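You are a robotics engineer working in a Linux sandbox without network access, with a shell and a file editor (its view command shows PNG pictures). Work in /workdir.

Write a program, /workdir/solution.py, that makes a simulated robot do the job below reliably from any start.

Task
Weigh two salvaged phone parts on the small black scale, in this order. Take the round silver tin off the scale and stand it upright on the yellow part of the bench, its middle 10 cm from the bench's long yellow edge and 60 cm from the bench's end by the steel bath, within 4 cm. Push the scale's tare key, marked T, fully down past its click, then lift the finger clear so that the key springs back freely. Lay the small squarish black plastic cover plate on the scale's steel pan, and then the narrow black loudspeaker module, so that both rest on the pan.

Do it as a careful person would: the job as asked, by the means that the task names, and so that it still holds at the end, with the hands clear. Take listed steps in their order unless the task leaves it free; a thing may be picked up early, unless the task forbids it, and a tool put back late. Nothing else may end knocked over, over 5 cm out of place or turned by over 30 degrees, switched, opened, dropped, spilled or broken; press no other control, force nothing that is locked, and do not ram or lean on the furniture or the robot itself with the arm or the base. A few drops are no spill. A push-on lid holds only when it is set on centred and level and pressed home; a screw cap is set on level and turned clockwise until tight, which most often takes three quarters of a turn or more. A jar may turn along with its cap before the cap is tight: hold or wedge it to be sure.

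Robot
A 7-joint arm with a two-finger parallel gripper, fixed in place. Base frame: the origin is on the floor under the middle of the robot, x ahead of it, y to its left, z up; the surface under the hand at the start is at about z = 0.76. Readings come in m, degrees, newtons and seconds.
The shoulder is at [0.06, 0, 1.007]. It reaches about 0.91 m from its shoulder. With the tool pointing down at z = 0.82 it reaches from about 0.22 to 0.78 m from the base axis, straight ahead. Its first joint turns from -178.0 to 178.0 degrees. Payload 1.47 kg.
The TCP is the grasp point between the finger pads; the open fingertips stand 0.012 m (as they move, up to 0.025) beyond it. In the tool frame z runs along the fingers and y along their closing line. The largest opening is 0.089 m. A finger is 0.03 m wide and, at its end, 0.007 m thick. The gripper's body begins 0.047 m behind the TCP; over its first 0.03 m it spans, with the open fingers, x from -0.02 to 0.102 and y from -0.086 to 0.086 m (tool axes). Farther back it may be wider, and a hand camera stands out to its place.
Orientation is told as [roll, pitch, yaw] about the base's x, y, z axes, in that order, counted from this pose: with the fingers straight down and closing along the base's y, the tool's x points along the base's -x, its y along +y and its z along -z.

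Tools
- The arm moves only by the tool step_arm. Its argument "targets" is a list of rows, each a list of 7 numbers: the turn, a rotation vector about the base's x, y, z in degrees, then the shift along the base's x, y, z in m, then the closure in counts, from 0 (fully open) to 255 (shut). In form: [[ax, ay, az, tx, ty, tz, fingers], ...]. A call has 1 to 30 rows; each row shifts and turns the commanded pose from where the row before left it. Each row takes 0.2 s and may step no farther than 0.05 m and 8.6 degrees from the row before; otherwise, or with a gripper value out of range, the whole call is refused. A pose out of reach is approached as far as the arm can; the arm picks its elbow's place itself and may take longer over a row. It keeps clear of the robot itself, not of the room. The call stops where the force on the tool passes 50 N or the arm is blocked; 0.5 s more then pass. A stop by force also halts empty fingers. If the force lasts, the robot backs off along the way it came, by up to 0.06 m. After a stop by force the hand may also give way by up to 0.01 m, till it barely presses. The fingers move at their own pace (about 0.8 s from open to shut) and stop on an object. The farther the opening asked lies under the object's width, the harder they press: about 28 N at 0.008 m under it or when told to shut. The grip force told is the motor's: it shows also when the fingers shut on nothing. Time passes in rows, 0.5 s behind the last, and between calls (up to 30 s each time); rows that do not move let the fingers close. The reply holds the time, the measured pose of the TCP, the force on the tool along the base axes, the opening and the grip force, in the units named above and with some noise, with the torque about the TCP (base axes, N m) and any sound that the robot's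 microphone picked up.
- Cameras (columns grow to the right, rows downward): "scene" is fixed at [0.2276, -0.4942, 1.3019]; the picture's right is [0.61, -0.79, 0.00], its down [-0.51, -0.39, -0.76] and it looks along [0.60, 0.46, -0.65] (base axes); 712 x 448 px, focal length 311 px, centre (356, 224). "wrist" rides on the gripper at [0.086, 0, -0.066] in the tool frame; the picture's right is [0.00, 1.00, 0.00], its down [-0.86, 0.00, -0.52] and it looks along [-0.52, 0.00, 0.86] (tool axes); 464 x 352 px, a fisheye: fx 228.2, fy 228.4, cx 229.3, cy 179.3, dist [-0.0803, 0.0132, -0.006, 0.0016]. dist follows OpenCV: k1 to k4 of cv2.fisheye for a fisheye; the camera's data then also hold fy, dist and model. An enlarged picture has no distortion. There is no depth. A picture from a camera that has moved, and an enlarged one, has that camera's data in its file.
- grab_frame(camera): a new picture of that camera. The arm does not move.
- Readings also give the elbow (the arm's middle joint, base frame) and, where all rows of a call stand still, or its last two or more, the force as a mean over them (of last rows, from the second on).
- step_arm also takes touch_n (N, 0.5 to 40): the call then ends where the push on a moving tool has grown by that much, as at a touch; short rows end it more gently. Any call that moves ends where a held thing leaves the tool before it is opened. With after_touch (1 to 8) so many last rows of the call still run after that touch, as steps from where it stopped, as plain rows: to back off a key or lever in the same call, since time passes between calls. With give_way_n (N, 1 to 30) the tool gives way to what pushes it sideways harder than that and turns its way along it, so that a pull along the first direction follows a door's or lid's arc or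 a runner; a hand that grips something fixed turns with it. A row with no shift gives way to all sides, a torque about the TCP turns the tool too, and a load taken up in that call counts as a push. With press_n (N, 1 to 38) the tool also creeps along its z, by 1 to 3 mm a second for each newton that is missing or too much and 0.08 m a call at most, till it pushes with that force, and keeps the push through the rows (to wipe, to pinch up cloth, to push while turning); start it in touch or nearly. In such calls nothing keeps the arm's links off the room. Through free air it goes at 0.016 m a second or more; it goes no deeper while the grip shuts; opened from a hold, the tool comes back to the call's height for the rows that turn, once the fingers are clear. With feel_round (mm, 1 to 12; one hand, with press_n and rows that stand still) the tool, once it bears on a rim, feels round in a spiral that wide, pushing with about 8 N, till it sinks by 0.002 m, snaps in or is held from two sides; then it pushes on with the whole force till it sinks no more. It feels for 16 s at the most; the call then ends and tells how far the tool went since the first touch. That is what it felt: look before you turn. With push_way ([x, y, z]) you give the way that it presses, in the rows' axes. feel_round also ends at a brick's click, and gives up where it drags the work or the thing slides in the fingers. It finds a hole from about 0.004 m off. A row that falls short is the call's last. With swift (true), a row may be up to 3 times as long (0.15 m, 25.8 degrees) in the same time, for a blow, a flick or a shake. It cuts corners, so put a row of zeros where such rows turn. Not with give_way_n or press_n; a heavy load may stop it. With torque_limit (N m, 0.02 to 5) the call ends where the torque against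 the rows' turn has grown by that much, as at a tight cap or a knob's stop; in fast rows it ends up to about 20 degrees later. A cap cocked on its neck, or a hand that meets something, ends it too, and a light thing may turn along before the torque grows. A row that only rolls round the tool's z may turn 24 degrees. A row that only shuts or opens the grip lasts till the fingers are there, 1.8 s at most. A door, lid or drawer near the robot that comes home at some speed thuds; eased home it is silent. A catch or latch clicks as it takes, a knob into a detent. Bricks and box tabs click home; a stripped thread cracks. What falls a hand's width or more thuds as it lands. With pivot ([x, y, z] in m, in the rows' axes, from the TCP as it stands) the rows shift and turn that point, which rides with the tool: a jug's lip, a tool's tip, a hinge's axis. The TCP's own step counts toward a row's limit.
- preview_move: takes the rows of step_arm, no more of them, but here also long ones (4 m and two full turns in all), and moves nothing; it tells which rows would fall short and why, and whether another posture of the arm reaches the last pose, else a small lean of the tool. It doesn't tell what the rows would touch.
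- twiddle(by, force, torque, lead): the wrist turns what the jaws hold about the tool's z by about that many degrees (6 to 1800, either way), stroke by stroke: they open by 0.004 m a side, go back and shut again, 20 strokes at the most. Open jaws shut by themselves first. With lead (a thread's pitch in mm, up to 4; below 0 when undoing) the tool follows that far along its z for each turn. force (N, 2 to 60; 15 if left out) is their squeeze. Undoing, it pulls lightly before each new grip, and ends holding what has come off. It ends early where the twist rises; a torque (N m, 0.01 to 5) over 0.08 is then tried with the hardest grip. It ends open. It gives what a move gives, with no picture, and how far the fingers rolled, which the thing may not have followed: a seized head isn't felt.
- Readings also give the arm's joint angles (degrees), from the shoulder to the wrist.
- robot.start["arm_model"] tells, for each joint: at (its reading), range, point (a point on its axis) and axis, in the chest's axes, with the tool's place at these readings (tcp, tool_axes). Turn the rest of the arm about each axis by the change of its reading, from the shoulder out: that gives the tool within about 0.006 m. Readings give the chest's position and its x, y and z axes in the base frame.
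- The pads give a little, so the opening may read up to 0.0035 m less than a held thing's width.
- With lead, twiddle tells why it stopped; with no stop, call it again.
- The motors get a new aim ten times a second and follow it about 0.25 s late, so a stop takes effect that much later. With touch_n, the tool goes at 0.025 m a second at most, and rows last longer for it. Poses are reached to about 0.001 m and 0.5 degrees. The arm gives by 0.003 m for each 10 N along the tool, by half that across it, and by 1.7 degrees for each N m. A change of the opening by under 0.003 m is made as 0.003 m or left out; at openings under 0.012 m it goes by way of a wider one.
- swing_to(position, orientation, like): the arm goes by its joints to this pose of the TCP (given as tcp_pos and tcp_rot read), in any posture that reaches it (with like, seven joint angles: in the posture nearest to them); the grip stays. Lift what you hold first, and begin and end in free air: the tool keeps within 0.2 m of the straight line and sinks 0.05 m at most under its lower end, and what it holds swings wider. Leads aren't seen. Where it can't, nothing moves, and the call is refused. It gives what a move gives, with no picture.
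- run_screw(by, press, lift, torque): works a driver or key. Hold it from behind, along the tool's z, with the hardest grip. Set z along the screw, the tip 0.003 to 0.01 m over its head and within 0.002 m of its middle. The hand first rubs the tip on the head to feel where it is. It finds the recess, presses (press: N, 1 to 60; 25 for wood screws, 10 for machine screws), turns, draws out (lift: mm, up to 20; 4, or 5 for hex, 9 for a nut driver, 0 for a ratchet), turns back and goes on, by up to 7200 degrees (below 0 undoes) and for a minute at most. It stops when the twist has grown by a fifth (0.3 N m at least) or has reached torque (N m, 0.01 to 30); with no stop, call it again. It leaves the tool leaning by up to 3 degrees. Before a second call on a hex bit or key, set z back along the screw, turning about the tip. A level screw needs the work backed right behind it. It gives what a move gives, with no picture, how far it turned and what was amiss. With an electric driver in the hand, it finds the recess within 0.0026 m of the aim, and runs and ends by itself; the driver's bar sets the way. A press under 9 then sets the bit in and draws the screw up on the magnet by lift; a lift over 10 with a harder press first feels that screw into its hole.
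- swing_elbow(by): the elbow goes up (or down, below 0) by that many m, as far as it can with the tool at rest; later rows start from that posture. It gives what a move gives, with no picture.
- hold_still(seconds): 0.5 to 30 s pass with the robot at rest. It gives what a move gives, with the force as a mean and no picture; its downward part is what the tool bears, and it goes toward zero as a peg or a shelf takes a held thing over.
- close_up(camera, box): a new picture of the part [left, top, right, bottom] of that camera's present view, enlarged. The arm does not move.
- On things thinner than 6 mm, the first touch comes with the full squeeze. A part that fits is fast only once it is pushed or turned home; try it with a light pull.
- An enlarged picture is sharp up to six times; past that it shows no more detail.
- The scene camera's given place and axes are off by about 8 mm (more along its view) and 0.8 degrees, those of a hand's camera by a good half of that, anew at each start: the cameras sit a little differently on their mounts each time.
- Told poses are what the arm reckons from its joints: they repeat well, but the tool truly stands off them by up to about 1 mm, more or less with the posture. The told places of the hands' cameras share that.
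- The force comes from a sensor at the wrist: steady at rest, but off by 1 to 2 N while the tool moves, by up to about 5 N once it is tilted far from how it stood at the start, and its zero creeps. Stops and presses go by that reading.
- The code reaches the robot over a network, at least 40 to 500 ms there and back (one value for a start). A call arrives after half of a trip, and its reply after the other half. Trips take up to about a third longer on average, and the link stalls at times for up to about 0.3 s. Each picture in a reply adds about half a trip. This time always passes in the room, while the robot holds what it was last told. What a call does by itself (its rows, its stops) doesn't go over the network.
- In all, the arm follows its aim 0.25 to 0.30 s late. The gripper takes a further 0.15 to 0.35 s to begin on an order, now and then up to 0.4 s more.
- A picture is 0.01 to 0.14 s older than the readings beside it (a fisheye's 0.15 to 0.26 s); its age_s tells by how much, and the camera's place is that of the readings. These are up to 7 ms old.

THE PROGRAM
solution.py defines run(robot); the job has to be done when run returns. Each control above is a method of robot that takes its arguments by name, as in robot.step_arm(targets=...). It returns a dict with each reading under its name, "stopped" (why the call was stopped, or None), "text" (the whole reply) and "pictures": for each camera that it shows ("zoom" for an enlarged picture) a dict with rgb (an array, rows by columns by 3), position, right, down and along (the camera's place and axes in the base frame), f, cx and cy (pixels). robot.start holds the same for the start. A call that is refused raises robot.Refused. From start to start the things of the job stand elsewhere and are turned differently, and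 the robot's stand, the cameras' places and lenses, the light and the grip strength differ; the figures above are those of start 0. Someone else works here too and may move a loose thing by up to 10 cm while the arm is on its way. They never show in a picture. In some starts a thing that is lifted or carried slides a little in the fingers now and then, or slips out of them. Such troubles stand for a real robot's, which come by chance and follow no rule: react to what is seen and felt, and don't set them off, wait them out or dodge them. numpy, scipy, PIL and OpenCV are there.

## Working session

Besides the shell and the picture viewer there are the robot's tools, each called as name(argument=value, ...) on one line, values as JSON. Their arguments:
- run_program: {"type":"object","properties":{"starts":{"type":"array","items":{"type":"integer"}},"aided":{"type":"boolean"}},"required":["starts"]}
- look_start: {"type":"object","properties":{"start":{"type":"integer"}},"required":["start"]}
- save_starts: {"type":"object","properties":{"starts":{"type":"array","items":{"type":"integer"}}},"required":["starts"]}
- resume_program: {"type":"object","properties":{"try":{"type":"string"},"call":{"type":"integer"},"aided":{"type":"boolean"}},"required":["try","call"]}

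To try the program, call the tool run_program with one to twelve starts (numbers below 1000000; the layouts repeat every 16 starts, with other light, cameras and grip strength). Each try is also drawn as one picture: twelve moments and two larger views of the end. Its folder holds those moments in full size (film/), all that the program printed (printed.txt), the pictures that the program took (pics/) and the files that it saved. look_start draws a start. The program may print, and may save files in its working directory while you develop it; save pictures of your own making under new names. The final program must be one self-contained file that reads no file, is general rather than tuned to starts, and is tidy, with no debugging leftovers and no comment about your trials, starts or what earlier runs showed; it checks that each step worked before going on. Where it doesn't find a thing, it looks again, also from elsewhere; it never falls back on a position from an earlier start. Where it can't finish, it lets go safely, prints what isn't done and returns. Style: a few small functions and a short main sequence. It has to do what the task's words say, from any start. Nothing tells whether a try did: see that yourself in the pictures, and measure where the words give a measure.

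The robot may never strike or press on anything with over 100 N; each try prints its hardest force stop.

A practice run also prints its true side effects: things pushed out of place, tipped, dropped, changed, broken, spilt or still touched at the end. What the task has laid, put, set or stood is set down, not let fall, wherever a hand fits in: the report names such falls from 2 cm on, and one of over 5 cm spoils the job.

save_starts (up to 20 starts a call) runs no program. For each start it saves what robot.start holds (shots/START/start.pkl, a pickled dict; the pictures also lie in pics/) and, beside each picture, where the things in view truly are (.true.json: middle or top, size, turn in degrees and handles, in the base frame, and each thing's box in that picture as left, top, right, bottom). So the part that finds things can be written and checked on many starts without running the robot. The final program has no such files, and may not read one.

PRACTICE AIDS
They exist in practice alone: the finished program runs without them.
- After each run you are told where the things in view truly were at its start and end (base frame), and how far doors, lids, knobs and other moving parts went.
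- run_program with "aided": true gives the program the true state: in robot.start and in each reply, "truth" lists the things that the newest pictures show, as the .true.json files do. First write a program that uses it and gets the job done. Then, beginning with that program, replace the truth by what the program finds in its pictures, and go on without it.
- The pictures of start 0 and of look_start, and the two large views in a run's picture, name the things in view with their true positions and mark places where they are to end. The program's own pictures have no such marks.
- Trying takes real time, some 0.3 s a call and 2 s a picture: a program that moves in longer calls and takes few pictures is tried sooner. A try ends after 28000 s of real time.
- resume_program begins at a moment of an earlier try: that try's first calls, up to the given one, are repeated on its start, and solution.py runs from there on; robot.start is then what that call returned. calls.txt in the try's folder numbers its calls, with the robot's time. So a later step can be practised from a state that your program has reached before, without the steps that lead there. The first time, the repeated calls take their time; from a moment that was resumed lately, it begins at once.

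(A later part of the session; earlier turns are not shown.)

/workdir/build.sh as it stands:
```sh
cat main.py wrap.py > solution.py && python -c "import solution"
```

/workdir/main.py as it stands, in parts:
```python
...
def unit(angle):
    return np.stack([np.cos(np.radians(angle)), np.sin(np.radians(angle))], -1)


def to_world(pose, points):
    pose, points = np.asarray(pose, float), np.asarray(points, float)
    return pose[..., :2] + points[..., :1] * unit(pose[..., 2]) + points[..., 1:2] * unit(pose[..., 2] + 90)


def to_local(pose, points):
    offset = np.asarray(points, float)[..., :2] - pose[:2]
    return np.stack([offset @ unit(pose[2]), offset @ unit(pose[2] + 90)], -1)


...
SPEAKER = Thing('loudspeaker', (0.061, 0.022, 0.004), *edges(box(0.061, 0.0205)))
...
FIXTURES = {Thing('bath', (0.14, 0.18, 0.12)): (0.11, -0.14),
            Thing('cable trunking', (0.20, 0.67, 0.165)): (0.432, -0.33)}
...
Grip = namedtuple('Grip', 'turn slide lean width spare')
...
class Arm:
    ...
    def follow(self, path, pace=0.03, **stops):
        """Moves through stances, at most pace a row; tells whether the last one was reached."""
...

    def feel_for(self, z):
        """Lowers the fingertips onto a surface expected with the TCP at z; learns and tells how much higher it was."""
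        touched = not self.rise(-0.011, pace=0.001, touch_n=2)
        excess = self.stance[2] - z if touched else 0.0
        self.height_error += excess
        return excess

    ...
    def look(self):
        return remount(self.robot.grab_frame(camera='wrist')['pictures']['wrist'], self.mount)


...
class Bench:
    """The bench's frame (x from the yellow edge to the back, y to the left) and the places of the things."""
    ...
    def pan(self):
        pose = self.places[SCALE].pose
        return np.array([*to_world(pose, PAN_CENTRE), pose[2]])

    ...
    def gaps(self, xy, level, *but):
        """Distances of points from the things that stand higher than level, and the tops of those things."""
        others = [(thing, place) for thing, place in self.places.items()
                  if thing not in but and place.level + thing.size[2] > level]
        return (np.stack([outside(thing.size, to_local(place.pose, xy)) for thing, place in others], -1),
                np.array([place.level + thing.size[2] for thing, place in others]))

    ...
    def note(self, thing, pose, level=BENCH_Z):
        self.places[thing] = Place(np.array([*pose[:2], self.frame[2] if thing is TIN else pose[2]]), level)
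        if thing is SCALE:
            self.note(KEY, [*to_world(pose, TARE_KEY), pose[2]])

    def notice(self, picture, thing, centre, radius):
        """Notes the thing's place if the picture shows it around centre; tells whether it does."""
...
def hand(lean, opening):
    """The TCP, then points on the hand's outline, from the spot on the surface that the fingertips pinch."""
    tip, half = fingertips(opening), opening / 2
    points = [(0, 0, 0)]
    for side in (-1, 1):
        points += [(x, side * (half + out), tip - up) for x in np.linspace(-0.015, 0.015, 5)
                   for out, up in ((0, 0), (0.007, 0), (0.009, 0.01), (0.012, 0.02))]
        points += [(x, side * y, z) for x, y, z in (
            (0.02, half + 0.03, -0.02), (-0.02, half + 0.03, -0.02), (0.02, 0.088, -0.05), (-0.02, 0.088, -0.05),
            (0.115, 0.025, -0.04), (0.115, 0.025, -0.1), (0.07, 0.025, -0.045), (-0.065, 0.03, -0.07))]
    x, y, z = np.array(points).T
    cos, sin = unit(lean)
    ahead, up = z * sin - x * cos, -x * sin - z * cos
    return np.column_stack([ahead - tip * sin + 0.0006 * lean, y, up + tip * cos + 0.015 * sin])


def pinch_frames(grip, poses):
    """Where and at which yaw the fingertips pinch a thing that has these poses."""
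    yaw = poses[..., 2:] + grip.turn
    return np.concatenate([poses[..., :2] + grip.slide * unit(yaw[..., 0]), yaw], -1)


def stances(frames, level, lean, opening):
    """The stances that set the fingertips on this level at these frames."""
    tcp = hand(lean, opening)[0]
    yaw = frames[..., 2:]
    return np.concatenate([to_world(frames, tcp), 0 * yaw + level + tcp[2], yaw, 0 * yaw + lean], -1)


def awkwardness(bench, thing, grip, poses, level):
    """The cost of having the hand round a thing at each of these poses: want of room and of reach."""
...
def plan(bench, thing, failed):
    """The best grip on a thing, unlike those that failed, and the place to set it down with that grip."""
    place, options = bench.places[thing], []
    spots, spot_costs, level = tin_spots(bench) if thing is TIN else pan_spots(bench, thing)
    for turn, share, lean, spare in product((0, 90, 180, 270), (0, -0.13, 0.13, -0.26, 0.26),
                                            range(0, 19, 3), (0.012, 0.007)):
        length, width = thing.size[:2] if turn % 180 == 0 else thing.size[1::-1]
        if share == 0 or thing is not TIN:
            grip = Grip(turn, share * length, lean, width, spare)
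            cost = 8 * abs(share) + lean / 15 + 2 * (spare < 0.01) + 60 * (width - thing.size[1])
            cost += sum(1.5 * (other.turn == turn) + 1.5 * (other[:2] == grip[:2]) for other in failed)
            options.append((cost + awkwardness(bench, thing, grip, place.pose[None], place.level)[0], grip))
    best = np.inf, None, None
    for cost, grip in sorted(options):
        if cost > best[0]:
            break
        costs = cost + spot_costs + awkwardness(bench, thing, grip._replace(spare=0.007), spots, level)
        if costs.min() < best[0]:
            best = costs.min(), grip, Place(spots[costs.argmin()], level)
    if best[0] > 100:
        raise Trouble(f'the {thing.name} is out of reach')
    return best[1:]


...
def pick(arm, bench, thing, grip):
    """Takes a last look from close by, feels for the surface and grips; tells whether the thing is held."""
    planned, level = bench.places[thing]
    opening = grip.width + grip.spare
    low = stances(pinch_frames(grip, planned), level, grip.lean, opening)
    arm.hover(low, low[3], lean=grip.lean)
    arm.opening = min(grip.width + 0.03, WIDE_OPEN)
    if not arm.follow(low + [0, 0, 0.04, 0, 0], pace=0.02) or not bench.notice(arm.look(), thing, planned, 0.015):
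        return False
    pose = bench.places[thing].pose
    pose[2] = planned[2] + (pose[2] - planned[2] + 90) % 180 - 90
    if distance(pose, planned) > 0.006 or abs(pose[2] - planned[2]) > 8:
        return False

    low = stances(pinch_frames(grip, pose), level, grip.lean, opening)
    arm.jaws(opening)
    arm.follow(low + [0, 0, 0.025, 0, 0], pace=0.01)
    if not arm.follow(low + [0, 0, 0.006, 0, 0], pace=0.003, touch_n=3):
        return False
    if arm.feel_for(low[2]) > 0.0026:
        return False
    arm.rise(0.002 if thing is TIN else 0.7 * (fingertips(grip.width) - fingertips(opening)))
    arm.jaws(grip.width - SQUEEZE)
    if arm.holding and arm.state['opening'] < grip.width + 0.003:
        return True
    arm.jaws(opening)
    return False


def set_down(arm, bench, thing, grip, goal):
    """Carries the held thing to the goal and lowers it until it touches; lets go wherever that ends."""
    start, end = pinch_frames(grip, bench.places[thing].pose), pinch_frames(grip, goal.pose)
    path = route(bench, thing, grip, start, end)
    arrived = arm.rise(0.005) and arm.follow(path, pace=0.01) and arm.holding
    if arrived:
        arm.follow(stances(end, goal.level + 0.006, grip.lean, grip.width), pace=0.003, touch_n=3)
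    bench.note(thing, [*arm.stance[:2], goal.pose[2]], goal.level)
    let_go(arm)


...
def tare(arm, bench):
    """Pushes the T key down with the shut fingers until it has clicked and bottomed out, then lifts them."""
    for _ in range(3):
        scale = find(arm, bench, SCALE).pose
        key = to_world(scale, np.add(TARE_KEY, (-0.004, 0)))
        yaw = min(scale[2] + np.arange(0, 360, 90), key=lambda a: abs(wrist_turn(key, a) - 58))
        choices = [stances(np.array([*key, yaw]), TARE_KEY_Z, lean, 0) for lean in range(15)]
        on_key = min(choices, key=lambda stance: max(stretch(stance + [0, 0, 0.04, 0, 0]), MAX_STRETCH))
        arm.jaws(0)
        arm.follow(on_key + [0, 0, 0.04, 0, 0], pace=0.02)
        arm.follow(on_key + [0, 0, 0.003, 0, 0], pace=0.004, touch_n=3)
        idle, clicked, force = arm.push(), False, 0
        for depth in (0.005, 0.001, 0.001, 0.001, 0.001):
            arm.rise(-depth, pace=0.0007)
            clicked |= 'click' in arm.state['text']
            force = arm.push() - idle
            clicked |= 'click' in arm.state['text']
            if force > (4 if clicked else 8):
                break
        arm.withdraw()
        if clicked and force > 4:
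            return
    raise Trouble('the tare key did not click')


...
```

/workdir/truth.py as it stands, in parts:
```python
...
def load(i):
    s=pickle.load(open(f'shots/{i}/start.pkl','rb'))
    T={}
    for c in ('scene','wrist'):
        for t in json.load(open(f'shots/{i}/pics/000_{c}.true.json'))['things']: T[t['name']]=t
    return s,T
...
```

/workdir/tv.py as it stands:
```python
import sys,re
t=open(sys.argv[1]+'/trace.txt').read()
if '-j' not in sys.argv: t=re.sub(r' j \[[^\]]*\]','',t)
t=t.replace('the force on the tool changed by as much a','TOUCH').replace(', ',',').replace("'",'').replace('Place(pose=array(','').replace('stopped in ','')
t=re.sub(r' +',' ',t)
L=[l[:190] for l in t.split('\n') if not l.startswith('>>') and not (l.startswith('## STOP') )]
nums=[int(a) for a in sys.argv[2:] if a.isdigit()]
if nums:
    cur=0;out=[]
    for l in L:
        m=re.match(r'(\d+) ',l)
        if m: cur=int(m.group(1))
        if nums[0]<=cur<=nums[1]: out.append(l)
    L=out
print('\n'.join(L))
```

```bash
cd /workdir && cat > t10.py <<'E'
import json,glob,numpy as np,main as M,sys
from multiprocessing import Pool
np.set_printoptions(precision=3,suppress=True,linewidth=200)
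import pickle
def layouts():
    L={}
    for f in sorted(glob.glob('runs/01*/log.pkl')):
        s=int(f.split('/')[1].split('start')[1])%16
        if s in L: continue
        k={}
        for e in pickle.load(open(f,'rb')):
            for t in e['truth'] or []: k.setdefault(t['name'],t)
        if all(n in k for n in('parts scale','main board cover','loudspeaker module','red phone')): L[s]=k
    return L
def bench_of(k):
    t=k['parts scale']; sp=np.array([*t['centre'][:2],t['yaw']+90])
    b=M.Bench(np.array([*M.to_world(sp,(-0.1,0.375)),sp[2]])); b.calibrated=True
    b.note(M.SCALE,sp); t=k['red phone']; b.note(M.PHONE,[*t['centre'][:2],t['yaw']+90])
    for fx,l in M.FIXTURES.items(): b.note(fx,[*M.to_world(b.frame,l),sp[2]])
    b.note(M.TIN,[*M.to_world(b.frame,M.TIN_GOAL),0])
    return b
L=layouts()
def one(seed):
    rng=np.random.default_rng(seed); s=rng.choice(list(L)); b=bench_of(L[s])
    th=M.SPEAKER if seed%3 else M.COVER
    n='loudspeaker module' if th is M.SPEAKER else 'main board cover'
    while True:
        k2=L[rng.choice(list(L))]; b2=bench_of(k2)
        loc=M.to_local(b2.frame,k2[n]['centre'])+rng.normal(0,0.015,2)
        moved=rng.random()<0.3
        if moved: loc=loc+M.unit(rng.uniform(0,360))*rng.uniform(0.03,0.1)
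        pose=np.array([*M.to_world(b.frame,loc),rng.uniform(0,180)])
        g=b.gaps(M.to_world(pose,th.points),M.BENCH_Z)[0].min()
        if g>0.004 and 0.03<loc[0]<0.3: break
    if th is M.SPEAKER: b.note(M.COVER,[*M.to_world(b.pan(),(-0.014,0.02)),b.frame[2]],M.PAN_Z)
    b.note(th,pose)
    try:
        grip,goal=M.plan(b,th,[])
        a=M.awkwardness(b,th,grip,pose[None],M.BENCH_Z)[0]; a2=M.awkwardness(b,th,grip._replace(spare=0.007),goal.pose[None],M.PAN_Z)[0]
        return seed,s,th.name,moved,loc,np.hypot(*pose[:2]),pose[2]-b.frame[2],g,a,a2,grip
    except M.Trouble: return seed,s,th.name,moved,loc,np.hypot(*pose[:2]),pose[2]-b.frame[2],g,999,999,None
if __name__=='__main__':
    if len(sys.argv)>1:
        for s,k in sorted(L.items()):
            b=bench_of(k); print(s,'base',M.to_local(b.frame,(0,0)),round(b.frame[2]),*[(M.to_local(b.frame,k[n]['centre']),round(np.hypot(*k[n]['centre'][:2]),2)) for n in('main board cover','loudspeaker module')])
    with Pool(2) as p: R=p.map(one,range(600))
    bad=[r for r in R if r[8]>6 or r[9]>6]
    print(len(bad),sum(r[8]==999 for r in R),len(R))
    for r in sorted(bad,key=lambda r:-r[8])[:45]: print(r[0],r[1],r[2][:3],'mv'*r[3],r[4],f'r{r[5]:.3f} yaw{r[6]%180:.0f} gap{r[7]:.3f} a{r[8]:.1f} {r[9]:.1f}',r[10] and np.array(r[10]))
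E
time OMP_NUM_THREADS=1 python t10.py 1 | sed 's/array//g; s/np.float64//g'
```

```text
0 base [-0.37  -0.855] 0 (([ 0.115, -0.744]), (0.5)) (([ 0.067, -0.472]), (0.58))
1 base [-0.42  -0.805] 45 (([ 0.148, -0.917]), (0.58)) (([ 0.202, -0.672]), (0.64))
2 base [-0.42  -0.805] 45 (([ 0.181, -0.787]), (0.6)) (([ 0.062, -0.666]), (0.5))
3 base [-0.42  -0.805] 45 (([ 0.195, -0.725]), (0.62)) (([ 0.29, -0.62]), (0.73))
4 base [-0.37  -0.855] 0 (([ 0.04 , -0.761]), (0.42)) (([ 0.145, -0.665]), (0.55))
5 base [-0.47  -0.805] 45 (([ 0.074, -0.82 ]), (0.54)) (([ 0.149, -0.599]), (0.65))
6 base [-0.37  -0.855] 0 (([ 0.259, -0.803]), (0.63)) (([ 0.238, -0.435]), (0.74))
7 base [-0.42  -0.805] 45 (([ 0.227, -0.83 ]), (0.65)) (([ 0.181, -0.661]), (0.62))
8 base [-0.42  -0.855] 45 (([ 0.182, -0.905]), (0.6)) (([ 0.19 , -0.622]), (0.65))
9 base [-0.37  -0.855] 0 (([ 0.211, -0.798]), (0.58)) (([ 0.231, -0.344]), (0.79))
10 base [-0.47  -0.805] 45 (([ 0.068, -0.895]), (0.55)) (([ 0.04 , -0.732]), (0.52))
11 base [-0.37  -0.855] 0 (([ 0.268, -0.848]), (0.64)) (([ 0.229, -0.66 ]), (0.63))
12 base [-0.42  -0.855] 45 (([ 0.092, -0.937]), (0.52)) (([ 0.15 , -0.627]), (0.61))
13 base [-0.37  -0.855] 0 (([ 0.142, -0.794]), (0.52)) (([ 0.095, -0.671]), (0.5))
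14 base [-0.42  -0.855] 45 (([ 0.145, -0.749]), (0.57)) (([ 0.026, -0.548]), (0.54))
15 base [-0.37  -0.855] 0 (([ 0.166, -0.747]), (0.55)) (([ 0.054, -0.48 ]), (0.57))
39 23 600
19 12 lou  [ 0.24  -0.337] r0.839 yaw34 gap0.046 a999.0 999.0 None
35 3 lou  [ 0.243 -0.327] r0.817 yaw152 gap0.047 a999.0 999.0 None
49 2 lou  [ 0.252 -0.34 ] r0.817 yaw73 gap0.063 a999.0 999.0 None
61 10 lou  [ 0.236 -0.353] r0.839 yaw33 gap0.041 a999.0 999.0 None
77 2 lou  [ 0.226 -0.328] r0.803 yaw97 gap0.050 a999.0 999.0 None
83 15 lou  [ 0.225 -0.345] r0.784 yaw62 gap0.038 a999.0 999.0 None
101 8 lou  [ 0.257 -0.328] r0.857 yaw175 gap0.044 a999.0 999.0 None
116 7 lou  [ 0.238 -0.421] r0.763 yaw46 gap0.038 a999.0 999.0 None
164 11 lou mv [ 0.282 -0.382] r0.806 yaw154 gap0.019 a999.0 999.0 None
200 2 lou  [ 0.239 -0.351] r0.800 yaw155 gap0.043 a999.0 999.0 None
244 5 lou  [ 0.25  -0.349] r0.852 yaw66 gap0.063 a999.0 999.0 None
247 8 lou mv [ 0.229 -0.296] r0.856 yaw20 gap0.039 a999.0 999.0 None
263 1 lou  [ 0.261 -0.333] r0.828 yaw13 gap0.040 a999.0 999.0 None
265 15 lou  [ 0.245 -0.35 ] r0.796 yaw146 gap0.050 a999.0 999.0 None
331 3 lou  [ 0.247 -0.344] r0.812 yaw107 gap0.065 a999.0 999.0 None
356 2 lou  [ 0.23  -0.345] r0.797 yaw67 gap0.046 a999.0 999.0 None
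359 14 lou  [ 0.24  -0.344] r0.835 yaw4 gap0.044 a999.0 999.0 None
368 5 lou  [ 0.207 -0.325] r0.830 yaw53 gap0.017 a999.0 999.0 None
377 0 lou mv [ 0.232 -0.26 ] r0.847 yaw49 gap0.049 a999.0 999.0 None
433 8 lou  [ 0.238 -0.354] r0.827 yaw100 gap0.058 a999.0 999.0 None
502 7 lou  [ 0.237 -0.442] r0.751 yaw45 gap0.017 a999.0 999.0 None
550 5 lou  [ 0.225 -0.371] r0.819 yaw112 gap0.041 a999.0 999.0 None
578 1 lou  [ 0.245 -0.368] r0.796 yaw143 gap0.051 a999.0 999.0 None
113 8 lou  [ 0.297 -0.621] r0.755 yaw38 gap0.005 a44.1 0.1 [270.     -0.006  18.      0.061   0.012]
214 2 lou  [ 0.294 -0.604] r0.742 yaw39 gap0.009 a38.2 0.1 [270.     -0.006  18.      0.061   0.012]
149 8 lou  [ 0.288 -0.631] r0.743 yaw37 gap0.015 a34.1 0.1 [270.     -0.006  18.      0.061   0.012]
361 15 lou  [ 0.293 -0.624] r0.702 yaw127 gap0.014 a31.5 0.1 [180.     -0.016  18.      0.022   0.012]
418 11 lou mv [ 0.292 -0.407] r0.799 yaw130 gap0.014 a26.6 0.4 [270.     -0.006  18.      0.061   0.012]
29 4 lou  [ 0.298 -0.63 ] r0.705 yaw111 gap0.015 a21.4 0.4 [270.     -0.006  18.      0.061   0.012]
364 11 lou mv [ 0.292 -0.681] r0.684 yaw135 gap0.030 a21.1 0.1 [180.     -0.016  18.      0.022   0.012]
395 14 lou  [ 0.293 -0.618] r0.752 yaw106 gap0.022 a14.4 0.1 [270.     -0.006  18.      0.061   0.012]
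454 10 lou mv [ 0.297 -0.584] r0.798 yaw82 gap0.011 a14.4 0.1 [270.     -0.006  18.      0.061   0.012]
175 15 lou  [ 0.289 -0.636] r0.695 yaw139 gap0.014 a13.8 0.1 [180.     -0.016  18.      0.022   0.012]
575 5 lou  [ 0.294 -0.625] r0.785 yaw98 gap0.024 a12.1 0.1 [270.     -0.006  18.      0.061   0.012]
289 13 lou mv [ 0.288 -0.714] r0.673 yaw26 gap0.035 a8.3 0.4 [270.      0.006   0.      0.061   0.012]
151 15 lou  [ 0.291 -0.623] r0.701 yaw85 gap0.028 a7.8 0.4 [270.     -0.006  18.      0.061   0.012]
406 1 lou  [ 0.275 -0.63 ] r0.717 yaw133 gap0.031 a7.2 0.1 [180.     -0.016  18.      0.022   0.012]
193 13 lou mv [ 0.292 -0.623] r0.701 yaw87 gap0.029 a7.2 0.4 [270.     -0.006  18.      0.061   0.012]
376 9 lou  [ 0.295 -0.618] r0.706 yaw156 gap0.006 a6.2 0.1 [180.     -0.016  18.      0.022   0.012]
real	1m35.062s
user	2m53.786s
sys	0m13.267s
```

```bash
cd /workdir && cat > t11.py <<'E'
from t10 import *
from itertools import product
def best(b,th,pose,leans,skews,lim=200):
    M.WRIST_TURN=(-8,lim); m=999
    for turn,share,lean,skew in product((0,90,180,270),(0,-.26,.26),leans,skews):
        length,width=th.size[:2] if turn%180==0 else th.size[1::-1]
        if skew and turn%180: continue
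        g=M.Grip(turn,share*length,lean,width,0.012+0.0005*abs(skew))
        m=min(m,M.awkwardness(b,th,g,(pose+[0,0,skew])[None],M.BENCH_Z)[0])
        if m<3: break
    return m
def row(a):
    s,loc=a; b=bench_of(L[s]); out=[]
    xy=M.to_world(b.frame,loc)
    for name,leans,skews in (('now',range(0,19,3),(0,)),('neg',range(-18,19,3),(0,)),('l27',range(0,28,3),(0,)),('skew',range(0,19,3),(0,-12,12,-24,24)),('skew+l27',range(0,28,3),(0,-12,12,-24,24))):
        t=''
        for yaw in range(0,180,6):
            m=best(b,M.SPEAKER,np.array([*xy,b.frame[2]+yaw]),leans,skews)
            t+='.' if m<3 else 'o' if m<8 else 'x' if m<100 else 'X'
        out.append(f'{name} {t}')
    return f'{s} {loc} r{np.hypot(*xy):.3f}\n   '+'  '.join(out)
if __name__=='__main__':
    with Pool(2) as p:
        for r in p.map(row,[(9,(0.231,-0.344)),(9,(0.25,-0.33)),(6,(0.238,-0.435)),(6,(0.24,-0.39)),(3,(0.29,-0.62)),(3,(0.238,-0.435)),(3,(0.27,-0.52)),(0,(0.29,-0.62)),(5,(0.26,-0.6))]): print(r)
E
time OMP_NUM_THREADS=1 python t11.py
```

```text
9 (0.231, -0.344) r0.789
   now .........XXX............XX....  neg ..............................  l27 .........XX.............XX....  skew ..............................  skew+l27 ..............................
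9 (0.25, -0.33) r0.812
   now .........XXXXXXo........XXXXX.  neg ............oxxo..........oxx.  l27 .........XXXXxxo........XXX.o.  skew .............XXo........X.....  skew+l27 .............xxo........o.....
6 (0.238, -0.435) r0.739
   now ..............................  neg ..............................  l27 ..............................  skew ..............................  skew+l27 ..............................
6 (0.24, -0.39) r0.767
   now ..............................  neg ..............................  l27 ..............................  skew ..............................  skew+l27 ..............................
3 (0.29, -0.62) r0.734
   now ....oxxxxxxxxxoooxxxxxxxx.....  neg ....oxxxxxxxxxoooxxxxxxxx.....  l27 .....xxxxxooo......oxxxxo.....  skew ........oxxxxxoooxxxxo........  skew+l27 .........xooo......oo.........
3 (0.238, -0.435) r0.755
   now ........XXo...........XX......  neg ......................o.......  l27 ........Xxo...........XX......  skew ..............................  skew+l27 ..............................
3 (0.27, -0.52) r0.747
   now ooxxxxxxxxxxoooooooxxXxxxxxxxo  neg ooxxxxxxxxxxoooooooxxxxxxxxxxo  l27 ...oooxxxxooooooooooxxxxxxooo.  skew ooooooxxxxxxoooooooxxxxxxooooo  skew+l27 ......oooxooooooooooxxoooo....
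0 (0.29, -0.62) r0.701
   now .....xxxxxxxxxoooxxxxxxxx.....  neg .....xxxxxxxxxoooxxxxxxxx.....  l27 .....xxxxxooo......oxxxxo.....  skew ........oxxxxxoooxxxxo........  skew+l27 .........xooo......oo.........
5 (0.26, -0.6) r0.758
   now .....xx....oooooooxxX.........  neg .....xx....oooooooxxx.........  l27 .....xo.....ooooooxxX.........  skew ...........oooooo.............  skew+l27 ............ooooo.............
real	0m27.203s
user	0m51.471s
sys	0m0.122s
```

```bash
cd /workdir && python - <<'E'
s=open('/workdir/main.py').read()
def rep(a,b):
    global s
    assert s.count(a)==1,(s.count(a),a)
    s=s.replace(a,b)
rep("up + tip * cos + 0.015 * sin])","up + tip * cos + 0.015 * abs(sin)])")
rep("range(0, 19, 3), (0.012, 0.007)):","range(-18, 19, 3), (0.012, 0.007)):")
rep("cost = 8 * abs(share) + lean / 15 + 2","cost = 8 * abs(share) + max(lean, -2 * lean) / 15 + 2")
rep("""    if not arm.follow(low + [0, 0, 0.04, 0, 0], pace=0.02) or not bench.notice(arm.look(), thing, planned, 0.015):
        return False
""","""    if not arm.descend(low, 0.04) or not bench.notice(arm.look(), thing, planned, 0.015):
        return False
""")
rep("""    arm.follow(low + [0, 0, 0.025, 0, 0], pace=0.01)
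    if not arm.follow(low + [0, 0, 0.006, 0, 0], pace=0.003, touch_n=3):
        return False
    if arm.feel_for(low[2]) > 0.0026:
        return False
""","""    if not (arm.descend(low, 0.025) and arm.descend(low, 0.006)) or arm.feel_for(low[2]) > 0.0026:
        return False
""")
rep("""        arm.follow(stances(end, goal.level + 0.006, grip.lean, grip.width), pace=0.003, touch_n=3)
""","""        arm.descend(stances(end, goal.level, grip.lean, grip.width), 0.006)
""")
rep("""        arm.follow(on_key + [0, 0, 0.04, 0, 0], pace=0.02)
        arm.follow(on_key + [0, 0, 0.003, 0, 0], pace=0.004, touch_n=3)
""","""        arm.descend(on_key, 0.04)
        arm.descend(on_key, 0.003)
""")
rep("""    def feel_for(self, z):""","""    def descend(self, stance, gap):
        \"\"\"Goes gently to this gap above a stance and stops at any touch; tells whether it got there.\"\"\"
        return self.follow(stance + [0, 0, gap, 0, 0], pace=0.005 if gap > 0.01 else 0.003, touch_n=4)

    def feel_for(self, z):""")
open('/workdir/main.py','w').write(s)
E
sh build.sh; cat >> solution.py <<'E'
_aw = awkwardness
def awkwardness(bench, thing, grip, poses, level):
    return _aw(bench, thing, grip, poses, level) + 30 * (thing is SPEAKER and grip.lean > -12)
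E
```

```text
(no output)
```

run_program(starts=[57,70,51,56], aided=true)

```text
start 57: the program ran to its end; ended at 231 s after 114 calls; force stops 0; side effects: none; picture: runs/014_start57/film.png
truly, at the start (base frame, m): solder paste tin middle [0.484, 0.48, 0.789], turned 90.0 degrees; yellow bench top top [0.51, -0.3, 0.76], turned 90.0 degrees; tare key middle [0.421, 0.448, 0.781], slid to -0.0 (shut 0.0, open 0.002); main board cover middle [0.581, 0.057, 0.761], turned -65.0 degrees; scale pan top [0.484, 0.48, 0.782], turned 90.0 degrees; loudspeaker module middle [0.601, 0.511, 0.762], turned 132.0 degrees; parts scale middle [0.47, 0.48, 0.771], turned -90.0 degrees; bath start key middle [0.421, 0.658, 0.792], slid to -0.0 (shut 0.0, open 0.002); red phone middle [0.57, 0.33, 0.764], turned 94.0 degrees; ultrasonic bath middle [0.48, 0.71, 0.818], turned -90.0 degrees
truly, at the end (base frame, m): solder paste tin middle [0.47, 0.256, 0.767], turned 90.0 degrees; yellow bench top top [0.51, -0.3, 0.76], turned 90.0 degrees; tare key middle [0.421, 0.448, 0.781], slid to -0.0 (shut 0.0, open 0.002); main board cover middle [0.469, 0.502, 0.783], turned -11.0 degrees; scale pan top [0.484, 0.48, 0.782], turned 90.0 degrees; loudspeaker module middle [0.475, 0.453, 0.784], turned -84.0 degrees; red phone middle [0.57, 0.33, 0.764], turned 94.0 degrees; parts scale middle [0.47, 0.48, 0.771], turned -90.0 degrees; heat pad cord middle [0.852, 0.353, 0.771]; bath start key middle [0.421, 0.658, 0.792], slid to -0.0 (shut 0.0, open 0.002)
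truly, parts that move: tare key slides from 0 (shut) to 2 (open) mm: -0 at the start, -0 to 1.5 on the way, -0 at the end; bath start key slides from 0 (shut) to 2 (open) mm: -0 at the start, -0 to -0 on the way, -0 at the end; pull ring turns from -18 (shut) to 194 (open) degrees: -0.3 at the start, -0.3 to -0.3 on the way, -0.3 at the end
Done.
survey scale at [  99. -375.] -0.2   | pick tin 1 w34 l0 s0  | pick cov 1 w43 l0 s0  | TEXT 87 ['out of reach, approached as far as the arm can: row 4 (row 4: the ar | TEXT 88 ['out of reach, approached as far as the arm can: row 1 (row 1: the ar | pick lou 1 w22 l-18 s0  t 230.4

start 70: the program ran to its end; ended at 442 s after 198 calls; force stops 0; side effects: none; picture: runs/014_start70/film.png
truly, at the start (base frame, m): solder paste tin middle [0.484, 0.48, 0.789], turned 90.0 degrees; yellow bench top top [0.51, -0.3, 0.76], turned 90.0 degrees; tare key middle [0.421, 0.448, 0.781], slid to -0.0 (shut 0.0, open 0.002); main board cover middle [0.629, 0.052, 0.761], turned 175.0 degrees; scale pan top [0.484, 0.48, 0.782], turned 90.0 degrees; loudspeaker module middle [0.608, 0.42, 0.762], turned 97.0 degrees; parts scale middle [0.47, 0.48, 0.771], turned -90.0 degrees; bath start key middle [0.421, 0.658, 0.792], slid to -0.0 (shut 0.0, open 0.002); red phone middle [0.57, 0.33, 0.764], turned 94.0 degrees
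truly, at the end (base frame, m): solder paste tin middle [0.47, 0.254, 0.767], turned 90.0 degrees; tare key middle [0.421, 0.448, 0.781], slid to -0.0 (shut 0.0, open 0.002); main board cover middle [0.471, 0.5, 0.783], turned -12.0 degrees; scale pan top [0.484, 0.48, 0.782], turned 90.0 degrees; loudspeaker module middle [0.624, 0.502, 0.762], turned 96.0 degrees; parts scale middle [0.47, 0.48, 0.771], turned -90.0 degrees; red phone middle [0.57, 0.33, 0.764], turned 94.0 degrees; heat pad plug middle [0.772, 0.36, 0.845], turned 90.0 degrees; ultrasonic bath plug middle [0.688, 0.72, 0.845], turned -90.0 degrees; ultrasonic bath middle [0.48, 0.71, 0.818], turned -90.0 degrees; ultrasonic bath cord middle [0.62, 0.72, 0.772]; heat pad cord middle [0.852, 0.353, 0.771]; battery charger cord middle [0.873, 0.498, 0.77]
truly, parts that move: tare key slides from 0 (shut) to 2 (open) mm: -0 at the start, -0 to 1.5 on the way, -0 at the end; bath start key slides from 0 (shut) to 2 (open) mm: -0 at the start, -0 to -0 on the way, -0 at the end
Stopped: the loudspeaker did not get to its place. Not done: lay the loudspeaker on the pan; confirm that all is still in place.
survey scale at [  99. -374.] 0.0   | pick tin 1 w34 l0 s0  | pick cov 1 w43 l0 s0  | pick lou 0 w61 l-12 s0  | TEXT 101 ['out of reach, approached as far as the arm can: row 3 (row 3: the ar | TEXT 102 ['out of reach, approached as far as the arm can: row 1 (row 1: the ar | pick lou 0 w61 l-18 s0  | TEXT 109 ['out of reach, approached as far as the arm can: row 4 (row 4: the ar | TEXT 110 ['out of reach, approached as far as the arm can: row 2 (row 2: the ar | TEXT 115 ['out of reach, approached as far as the arm can: row 3 (row 3: the ar | TEXT 116 ['out of reach, approached as far as the arm can: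 row 1 (row 1: the ar | pick lou 0 w61 l-18 s3  | TEXT 123 ['out of reach, approached as far a t 441.0

start 51: the program ran to its end; ended at 225 s after 125 calls; force stops 0; side effects: none; picture: runs/014_start51/film.png
truly, at the start (base frame, m): solder paste tin middle [0.074, 0.682, 0.789], turned 135.0 degrees; yellow bench top top [0.643, 0.148, 0.76], turned 135.0 degrees; main board cover middle [0.379, 0.492, 0.761], turned -19.0 degrees; scale pan top [0.074, 0.682, 0.782], turned 135.0 degrees; loudspeaker module middle [0.371, 0.633, 0.762], turned 26.0 degrees; display panel middle [0.691, 0.435, 0.761], turned 136.0 degrees; red phone middle [0.24, 0.636, 0.764], turned 139.0 degrees
truly, at the end (base frame, m): solder paste tin middle [0.22, 0.515, 0.767], turned 136.0 degrees; yellow bench top top [0.643, 0.148, 0.76], turned 135.0 degrees; tare key middle [0.052, 0.615, 0.781], slid to -0.0 (shut 0.0, open 0.002); main board cover middle [0.049, 0.687, 0.783], turned 33.0 degrees; scale pan top [0.074, 0.682, 0.782], turned 135.0 degrees; loudspeaker module middle [0.103, 0.699, 0.784], turned 52.0 degrees; red phone middle [0.24, 0.636, 0.764], turned 139.0 degrees; parts scale middle [0.064, 0.672, 0.771], turned -45.0 degrees; heat pad cord middle [0.424, 0.852, 0.771]; bath start key middle [-0.097, 0.763, 0.792], slid to -0.0 (shut 0.0, open 0.002)
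truly, parts that move: tare key slides from 0 (shut) to 2 (open) mm: -0 at the start, -0 to 1.5 on the way, -0 at the end; bath start key slides from 0 (shut) to 2 (open) mm: -0 at the start, -0 to -0 on the way, -0 at the end
Done.
survey scale at [  99. -377.] 0.2   | pick tin 0 w34 l0 s0  | pick tin 1 w34 l0 s0  | pick cov 1 w43 l0 s0  | TEXT 97 ['out of reach, approached as far as the arm can: row 5 (row 5: the ar | TEXT 98 ['out of reach, approached as far as the arm can: row 1 (row 1: the ar | pick lou 1 w22 l-18 s16  t 225.2

start 56: the program ran to its end; ended at 241 s after 112 calls; force stops 0; side effects: none; picture: runs/014_start56/film.png
truly, at the start (base frame, m): solder paste tin middle [0.038, 0.717, 0.789], turned 135.0 degrees; yellow bench top top [0.608, 0.184, 0.76], turned 135.0 degrees; tare key middle [0.016, 0.65, 0.781], slid to -0.0 (shut 0.0, open 0.002); main board cover middle [0.461, 0.39, 0.761], turned -3.0 degrees; scale pan top [0.038, 0.717, 0.782], turned 135.0 degrees; loudspeaker module middle [0.266, 0.596, 0.762], turned -54.0 degrees; parts scale middle [0.028, 0.707, 0.771], turned -45.0 degrees
truly, at the end (base frame, m): solder paste tin middle [0.187, 0.549, 0.767], turned 135.0 degrees; yellow bench top top [0.608, 0.184, 0.76], turned 135.0 degrees; tare key middle [0.016, 0.65, 0.781], slid to -0.0 (shut 0.0, open 0.002); main board cover middle [0.013, 0.721, 0.783], turned 34.0 degrees; scale pan top [0.038, 0.717, 0.782], turned 135.0 degrees; loudspeaker module middle [0.067, 0.702, 0.784], turned -39.0 degrees; red phone middle [0.205, 0.672, 0.764], turned 139.0 degrees; parts scale middle [0.028, 0.707, 0.771], turned -45.0 degrees; bath start key middle [-0.132, 0.798, 0.792], slid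 to -0.0 (shut 0.0, open 0.002)
truly, parts that move: tare key slides from 0 (shut) to 2 (open) mm: -0 at the start, -0 to 1.5 on the way, -0 at the end; bath start key slides from 0 (shut) to 2 (open) mm: -0 at the start, -0 to -0 on the way, -0 at the end; pull ring turns from -18 (shut) to 194 (open) degrees: -0.3 at the start, -0.3 to -0.3 on the way, -0.3 at the end
Done.
survey scale at [ 100. -375.] -0.0   | pick tin 1 w34 l6 s0  | pick cov 1 w43 l9 s0  | pick lou 1 w61 l-12 s0  t 239.9
```

```bash
cd /workdir && python tv.py runs/014_start70 90 135 -j | grep -v "^is_home\|LOOK\|## TEXT" | sed -E 's/F \[[^]]*\] o [0-9.]+ [0-9.]+//; s/level=0.76\).*//' | cut -c1-200; python tv.py runs/014_start57 84 92 -j | grep -v "^is_home\|LOOK\|## TEXT" | sed -E 's/F \[[^]]*\] o [0-9.]+ [0-9.]+//; s/level=0.76\).*//'; grep -m1 "^87 " runs/014_start57/trace.txt | cut -c150-
```

```text
90 step_ 7 189.9 [0.6014,0.4138,0.9502] [0.2,0.3,0.0]  j [43,50,-14,46,11,84,-147] 
 see loudspeaker 0.15 True [0.98,b0.97,0.11] [0.6087,0.4203,1.6826]),
plan loudspeaker Grip(turn=270,slide=0.0,lean=-12,width=0.061,spare=0.012) spot [ 0.01 -0.03] 0 cpu0.4
92 step_ 14 194.9 [0.6089,0.424,0.9505] [-0.2,12.2,-88.4]  j [47,45,-23,59,28,74,-67] 
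93 step_ 27 {touch_n: 4} 201.3 [0.609,0.4241,0.8202] [-0.2,12.2,-88.4]  j [48,51,-21,70,32,58,-73] 
 see loudspeaker 0.015 False [0.04] 
## pick lou 0 w61 l-12 s0 
95 step_ 4 203.7 [0.6097,0.4237,0.8602] [-0.4,11.7,-88.4]  j [48,49,-21,68,30,63,-71] 
96 step_ 5 205.7 [0.6094,0.4237,0.951] [0.3,11.9,-88.3]  j [46,44,-22,60,26,73,-67] 
97 step_ 14 209.5 [0.5999,0.4149,0.9488] [-0.1,-0.2,-0.4]  j [44,50,-14,48,11,83,-146] 
 see loudspeaker 0.15 True [1.06,b1.00,0.11] [0.6246,0.5022,0.5454]),
99 step_ 3 211.8 [0.5684,0.4528,0.9503] [0.1,-0.2,-0.4]  j [48,49,-13,48,10,83,-142] 
 see loudspeaker 0.15 True [1.11,b1.00,0.11] [0.6244,0.502 ,0.2599]),
plan loudspeaker Grip(turn=270,slide=0.0,lean=-18,width=0.061,spare=0.012) spot [ 0.006 -0.026] 0 cpu0.3
101 step_ 15 214.3 [0.5751,0.4579,0.9501] [0.2,3.1,-16.5]  j [42,65,-11,19,13,98,-124] [out of reach,approached as far as the arm can: row 3 (row 3: the arm is s
102 step_ 4 215.5 [0.5744,0.4568,0.9562] [0.3,3.1,-16.4]  j [42,64,-11,20,13,98,-124] [out of reach,approached as far as the arm can: row 1 (row 1: the arm is st
103 step_ 5 217.5 [0.5329,0.4205,1.0504] [0.2,3.0,-16.4]  j [45,40,-9,47,8,95,-125] 
104 swing 0 219.9 [0.396,0.2993,1.05] [0.1,0.1,16.7]  j [48,-6,-6,110,0,76,-155] 
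105 step_ 17 224.3 [0.6089,0.4942,0.9503] [-0.2,17.9,-89.7]  j [44,55,-16,43,29,75,-60] 
106 step_ 28 {touch_n: 4} 229.9 [0.6227,0.5055,0.8496] [0.4,17.9,-89.8]  j [45,63,-17,45,32,65,-63] row 24: TOUCH 
## pick lou 0 w61 l-18 s0 
107 step_ 4 231.9 [0.6223,0.5047,0.8887] [-0.1,17.9,-89.8]  j [44,62,-17,39,31,71,-61] 
108 step_ 4 233.6 [0.6064,0.4915,0.9504] [0.0,17.9,-89.7]  j [45,53,-17,46,30,73,-61] 
109 step_ 15 235.6 [0.5969,0.4826,0.95] [0.4,14.0,-70.4]  j [39,63,-7,25,20,88,-73] [out of reach,approached as far as the arm can: row 4 (row 4: the arm is stret
110 step_ 4 237.3 [0.5952,0.4824,0.9598] [0.6,14.3,-70.4]  j [38,61,-2,27,16,87,-73] [out of reach,approached as far as the arm can: row 2 (row 2: the arm is stre
111 step_ 5 239.3 [0.5576,0.4488,1.0511] [0.3,14.0,-70.5]  j [38,42,-3,45,15,88,-73] 
112 swing 0 242.1 [0.3944,0.3006,1.0497] [0.1,0.2,16.9]  j [50,-6,-8,110,-1,76,-154] 
113 step_ 10 245.0 [0.5685,0.452,0.9504] [-0.2,0.0,-0.2]  j [47,49,-11,47,8,84,-141] 
 see loudspeaker 0.15 True [1.09,b1.00,0.1] [0.6239,0.5017,1.276 ]),
plan loudspeaker Grip(turn=270,slide=0.00286,lean=-18,width=0.061,spare=0.012) spot [ 0.004 -0.024] 0 cpu0.3
115 step_ 14 247.6 [0.5748,0.4584,0.9502] [0.2,3.2,-17.2]  j [42,64,-8,21,10,97,-123] [out of reach,approached as far as the arm can: row 3 (row 3: the arm is st
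116 step_ 4 248.7 [0.5739,0.4571,0.9542] [0.1,3.2,-17.1]  j [42,63,-8,22,10,97,-123] [out of reach,approached as far as the arm can: row 1 (row 1: the arm is stre
117 step_ 5 250.7 [0.532,0.4205,1.0511] [0.1,3.2,-17.1]  j [45,40,-9,47,8,96,-124] 
118 swing 0 253.1 [0.3957,0.2988,1.0499] [-0.1,-0.2,16.5]  j [47,-6,-5,110,-1,76,-154] 
119 step_ 17 257.6 [0.609,0.4911,0.9511] [0.0,18.3,-88.6]  j [42,53,-10,45,24,73,-60] 
120 step_ 28 {touch_n: 4} 263.3 [0.6203,0.5025,0.8452] [0.6,18.0,-88.5]  j [44,61,-12,49,28,62,-64] row 24: TOUCH 
## pick lou 0 w61 l-18 s3 
121 step_ 4 265.2 [0.6201,0.5019,0.8847] [0.3,17.9,-88.5]  j [43,60,-12,44,26,68,-62] 
122 step_ 4 266.9 [0.6083,0.4922,0.9516] [-0.1,18.0,-88.6]  j [42,54,-12,44,25,74,-60] 
123 step_ 14 268.6 [0.6029,0.4845,0.9502] [0.1,15.3,-75.4]  j [38,67,-7,18,20,89,-68] [out of reach,approached as far as the arm can: row 3 (row 3: the arm is str
124 step_ 4 269.9 [0.6004,0.4832,0.9596] [0.0,15.3,-75.4]  j [38,65,-6,20,20,89,-68] [out of reach,approached as far as the arm can: row 2 (row 2: the arm is stre
125 step_ 5 271.9 [0.5636,0.4498,1.0509] [0.0,15.3,-75.4]  j [38,42,-2,46,16,86,-69] 
126 swing 0 274.9 [0.3956,0.2991,1.0503] [0.1,0.1,16.9]  j [49,-6,-7,110,-1,76,-155] 
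127 step_ 10 278.0 [0.5723,0.4555,0.9504] [-0.2,0.0,-0.2]  j [46,52,-11,43,8,86,-141] 
 see loudspeaker 0.15 True [1.1,b1.00,0.1] [0.6242,0.502 ,0.5924]),
plan loudspeaker Grip(turn=270,slide=0.00572,lean=-18,width=0.061,spare=0.012) spot [ 0.004 -0.024] 0 cpu0.4
129 step_ 15 280.7 [0.5763,0.4587,0.9493] [0.3,2.5,-13.0]  j [43,62,-10,25,11,95,-128] [out of reach,approached as far as the arm can: row 3 (row 3: the arm is s
130 step_ 4 281.9 [0.5747,0.458,0.9554] [0.3,2.5,-13.0]  j [43,61,-10,25,10,96,-128] [out of reach,approached as far as the arm can: row 1 (row 1: the arm is str
131 step_ 5 283.9 [0.5338,0.4218,1.0508] [0.0,2.1,-13.0]  j [46,40,-11,47,9,95,-129] 
132 swing 0 286.3 [0.3959,0.2986,1.0499] [0.1,-0.1,16.6]  j [49,-6,-7,110,-1,76,-154] 
133 step_ 17 290.6 [0.6087,0.4889,0.9505] [-0.2,18.3,-89.5]  j [44,52,-16,47,29,73,-62] 
134 step_ 28 {touch_n: 4} 296.2 [0.6219,0.5008,0.8481] [0.5,18.1,-89.4]  j [45,61,-17,48,32,63,-65] row 24: TOUCH 
## pick lou 0 w61 l-18 s6 
135 step_ 4 298.0 [0.6221,0.5,0.889] [0.2,18.0,-89.3]  j [44,60,-17,43,31,69,-63] 
 see scale 0.15 True [0.65,b1.00] [0.469 ,0.4813,0.0422]),
 see cover plate 0.15 True [0.17,0.78,b0.97] [0.4694,0.5026,0.77 ]),level=0.782) err [0.4 0.6] 0.3 z [0.782,0.785] tilt 0
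85 step_ 5 169.9 [0.5561,0.4702,0.9502] [-0.2,0.1,-0.1]  j [41,51,6,45,-5,85,-135] 
 see loudspeaker 0.15 True [1.01,b1.00,0.11] [ 0.5998, 0.5111,36.616 ]),
plan loudspeaker Grip(turn=180,slide=0.0,lean=-18,width=0.022,spare=0.012) spot [-0.008 -0.028] 180 cpu0.3
87 step_ 22 172.7 [0.563,0.4764,0.9497] [0.3,2.8,-23.9]  j [41,63,5,23,-2,95,-112] [out of reach,approached as far as the arm can: row 4 (row 4: the arm is stret
88 step_ 4 173.8 [0.5627,0.4752,0.9561] [0.5,2.7,-23.8]  j [41,62,5,23,-2,96,-112] [out of reach,approached as far as the arm can: row 1 (row 1: the arm is stret
89 step_ 5 175.8 [0.5227,0.438,1.0501] [0.0,2.6,-23.8]  j [40,40,4,46,0,95,-112] 
90 swing 0 178.1 [0.386,0.3089,1.0501] [0.1,0.0,18.6]  j [50,-6,-7,110,-1,76,-155] 
91 step_ 25 184.0 [0.6025,0.5135,0.951] [-0.3,18.0,-143.5]  j [59,49,-29,58,23,60,-2] 
92 step_ 26 {touch_n: 4} 190.1 [0.6023,0.5136,0.8289] [-0.1,18.1,-143.6]  j [61,56,-27,67,27,45,-5] 
hed as far as the arm can: row 4 (row 4: the arm is stretched; short by 0.003 m and 3.0 degrees)']
```

```bash
cd /workdir && sh build.sh && python - <<'E'
from t10 import *
b=bench_of(L[6]); b.note(M.COVER,[0.471,0.5,0],M.PAN_Z)
pose=np.array([0.6244,0.502,0.5]); b.note(M.SPEAKER,pose)
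g=M.Grip(270,0,-18,0.061,0.012)
print(M.awkwardness(b,M.SPEAKER,g,pose[None],M.BENCH_Z))
fr=M.pinch_frames(g,pose); pts=M.hand(g.lean,0.0887)
w=M.to_world(fr,pts); gaps,tops=b.gaps(w,M.BENCH_Z,M.SPEAKER)
room=np.maximum(gaps,M.BENCH_Z+pts[:,2:]-tops)
names=[t.name for t in b.places if t is not M.SPEAKER]
for i in np.argsort(room.min(1))[:6]: print(pts[i],w[i],names[room[i].argmin()],room[i].min())
print(M.stances(fr,M.BENCH_Z,-18,0.073))
print(M.plan(b,M.SPEAKER,[]))
E
grep -E "^(106|120|134) " runs/014_start70/trace.txt | cut -c1-140; python - <<'E'
import cv2,glob
print(sorted(glob.glob('/workdir/runs/014_start70/film/*')))
E
```

```text
[17.481]
[0.027 0.088 0.058] [0.713 0.475] cable trunking -0.010635948041324866
[-0.011  0.088  0.07 ] [0.712 0.513] cable trunking -0.010303970903308396
[0.018 0.074 0.029] [0.699 0.484] cable trunking 0.003094431641631562
[-0.02   0.074  0.041] [0.699 0.523] cable trunking 0.0034264087796479215
[ 0.018 -0.074  0.029] [0.55  0.483] scale 0.015211230398726128
[-0.02  -0.074  0.041] [0.55  0.521] scale 0.019878013487964363
[  0.624   0.507   0.781 270.5   -18.   ]
(Grip(turn=0, slide=0.0, lean=18, width=0.022, spare=0.012), Place(pose=array([0.474, 0.45 , 0.   ]), level=0.782))
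106 step_ 28 {'touch_n': 4} 229.9 [0.6227, 0.5055, 0.8496] [0.4, 17.9, -89.8] F [-0.9, 0.1, 0.8] o 0.0887 0.1 j [45, 63, -17, 45, 32, 65, -6
120 step_ 28 {'touch_n': 4} 263.3 [0.6203, 0.5025, 0.8452] [0.6, 18.0, -88.5] F [-0.3, 0.8, 0.5] o 0.0887 0.0 j [44, 61, -12, 49, 28, 62, -6
134 step_ 28 {'touch_n': 4} 296.2 [0.6219, 0.5008, 0.8481] [0.5, 18.1, -89.4] F [-2.1, -0.3, 1.8] o 0.0887 0.1 j [45, 61, -17, 48, 32, 63, -
['/workdir/runs/014_start70/film/00_0s.png', '/workdir/runs/014_start70/film/01_21s.png', '/workdir/runs/014_start70/film/02_48s.png', '/workdir/runs/014_start70/film/03_66s.png', '/workdir/runs/014_start70/film/04_90s.png', '/workdir/runs/014_start70/film/05_119s.png', '/workdir/runs/014_start70/film/06_156s.png', '/workdir/runs/014_start70/film/07_201s.png', '/workdir/runs/014_start70/film/08_251s.png', '/workdir/runs/014_start70/film/09_296s.png', '/workdir/runs/014_start70/film/10_368s.png', '/workdir/runs/014_start70/film/11_442s.png']
```

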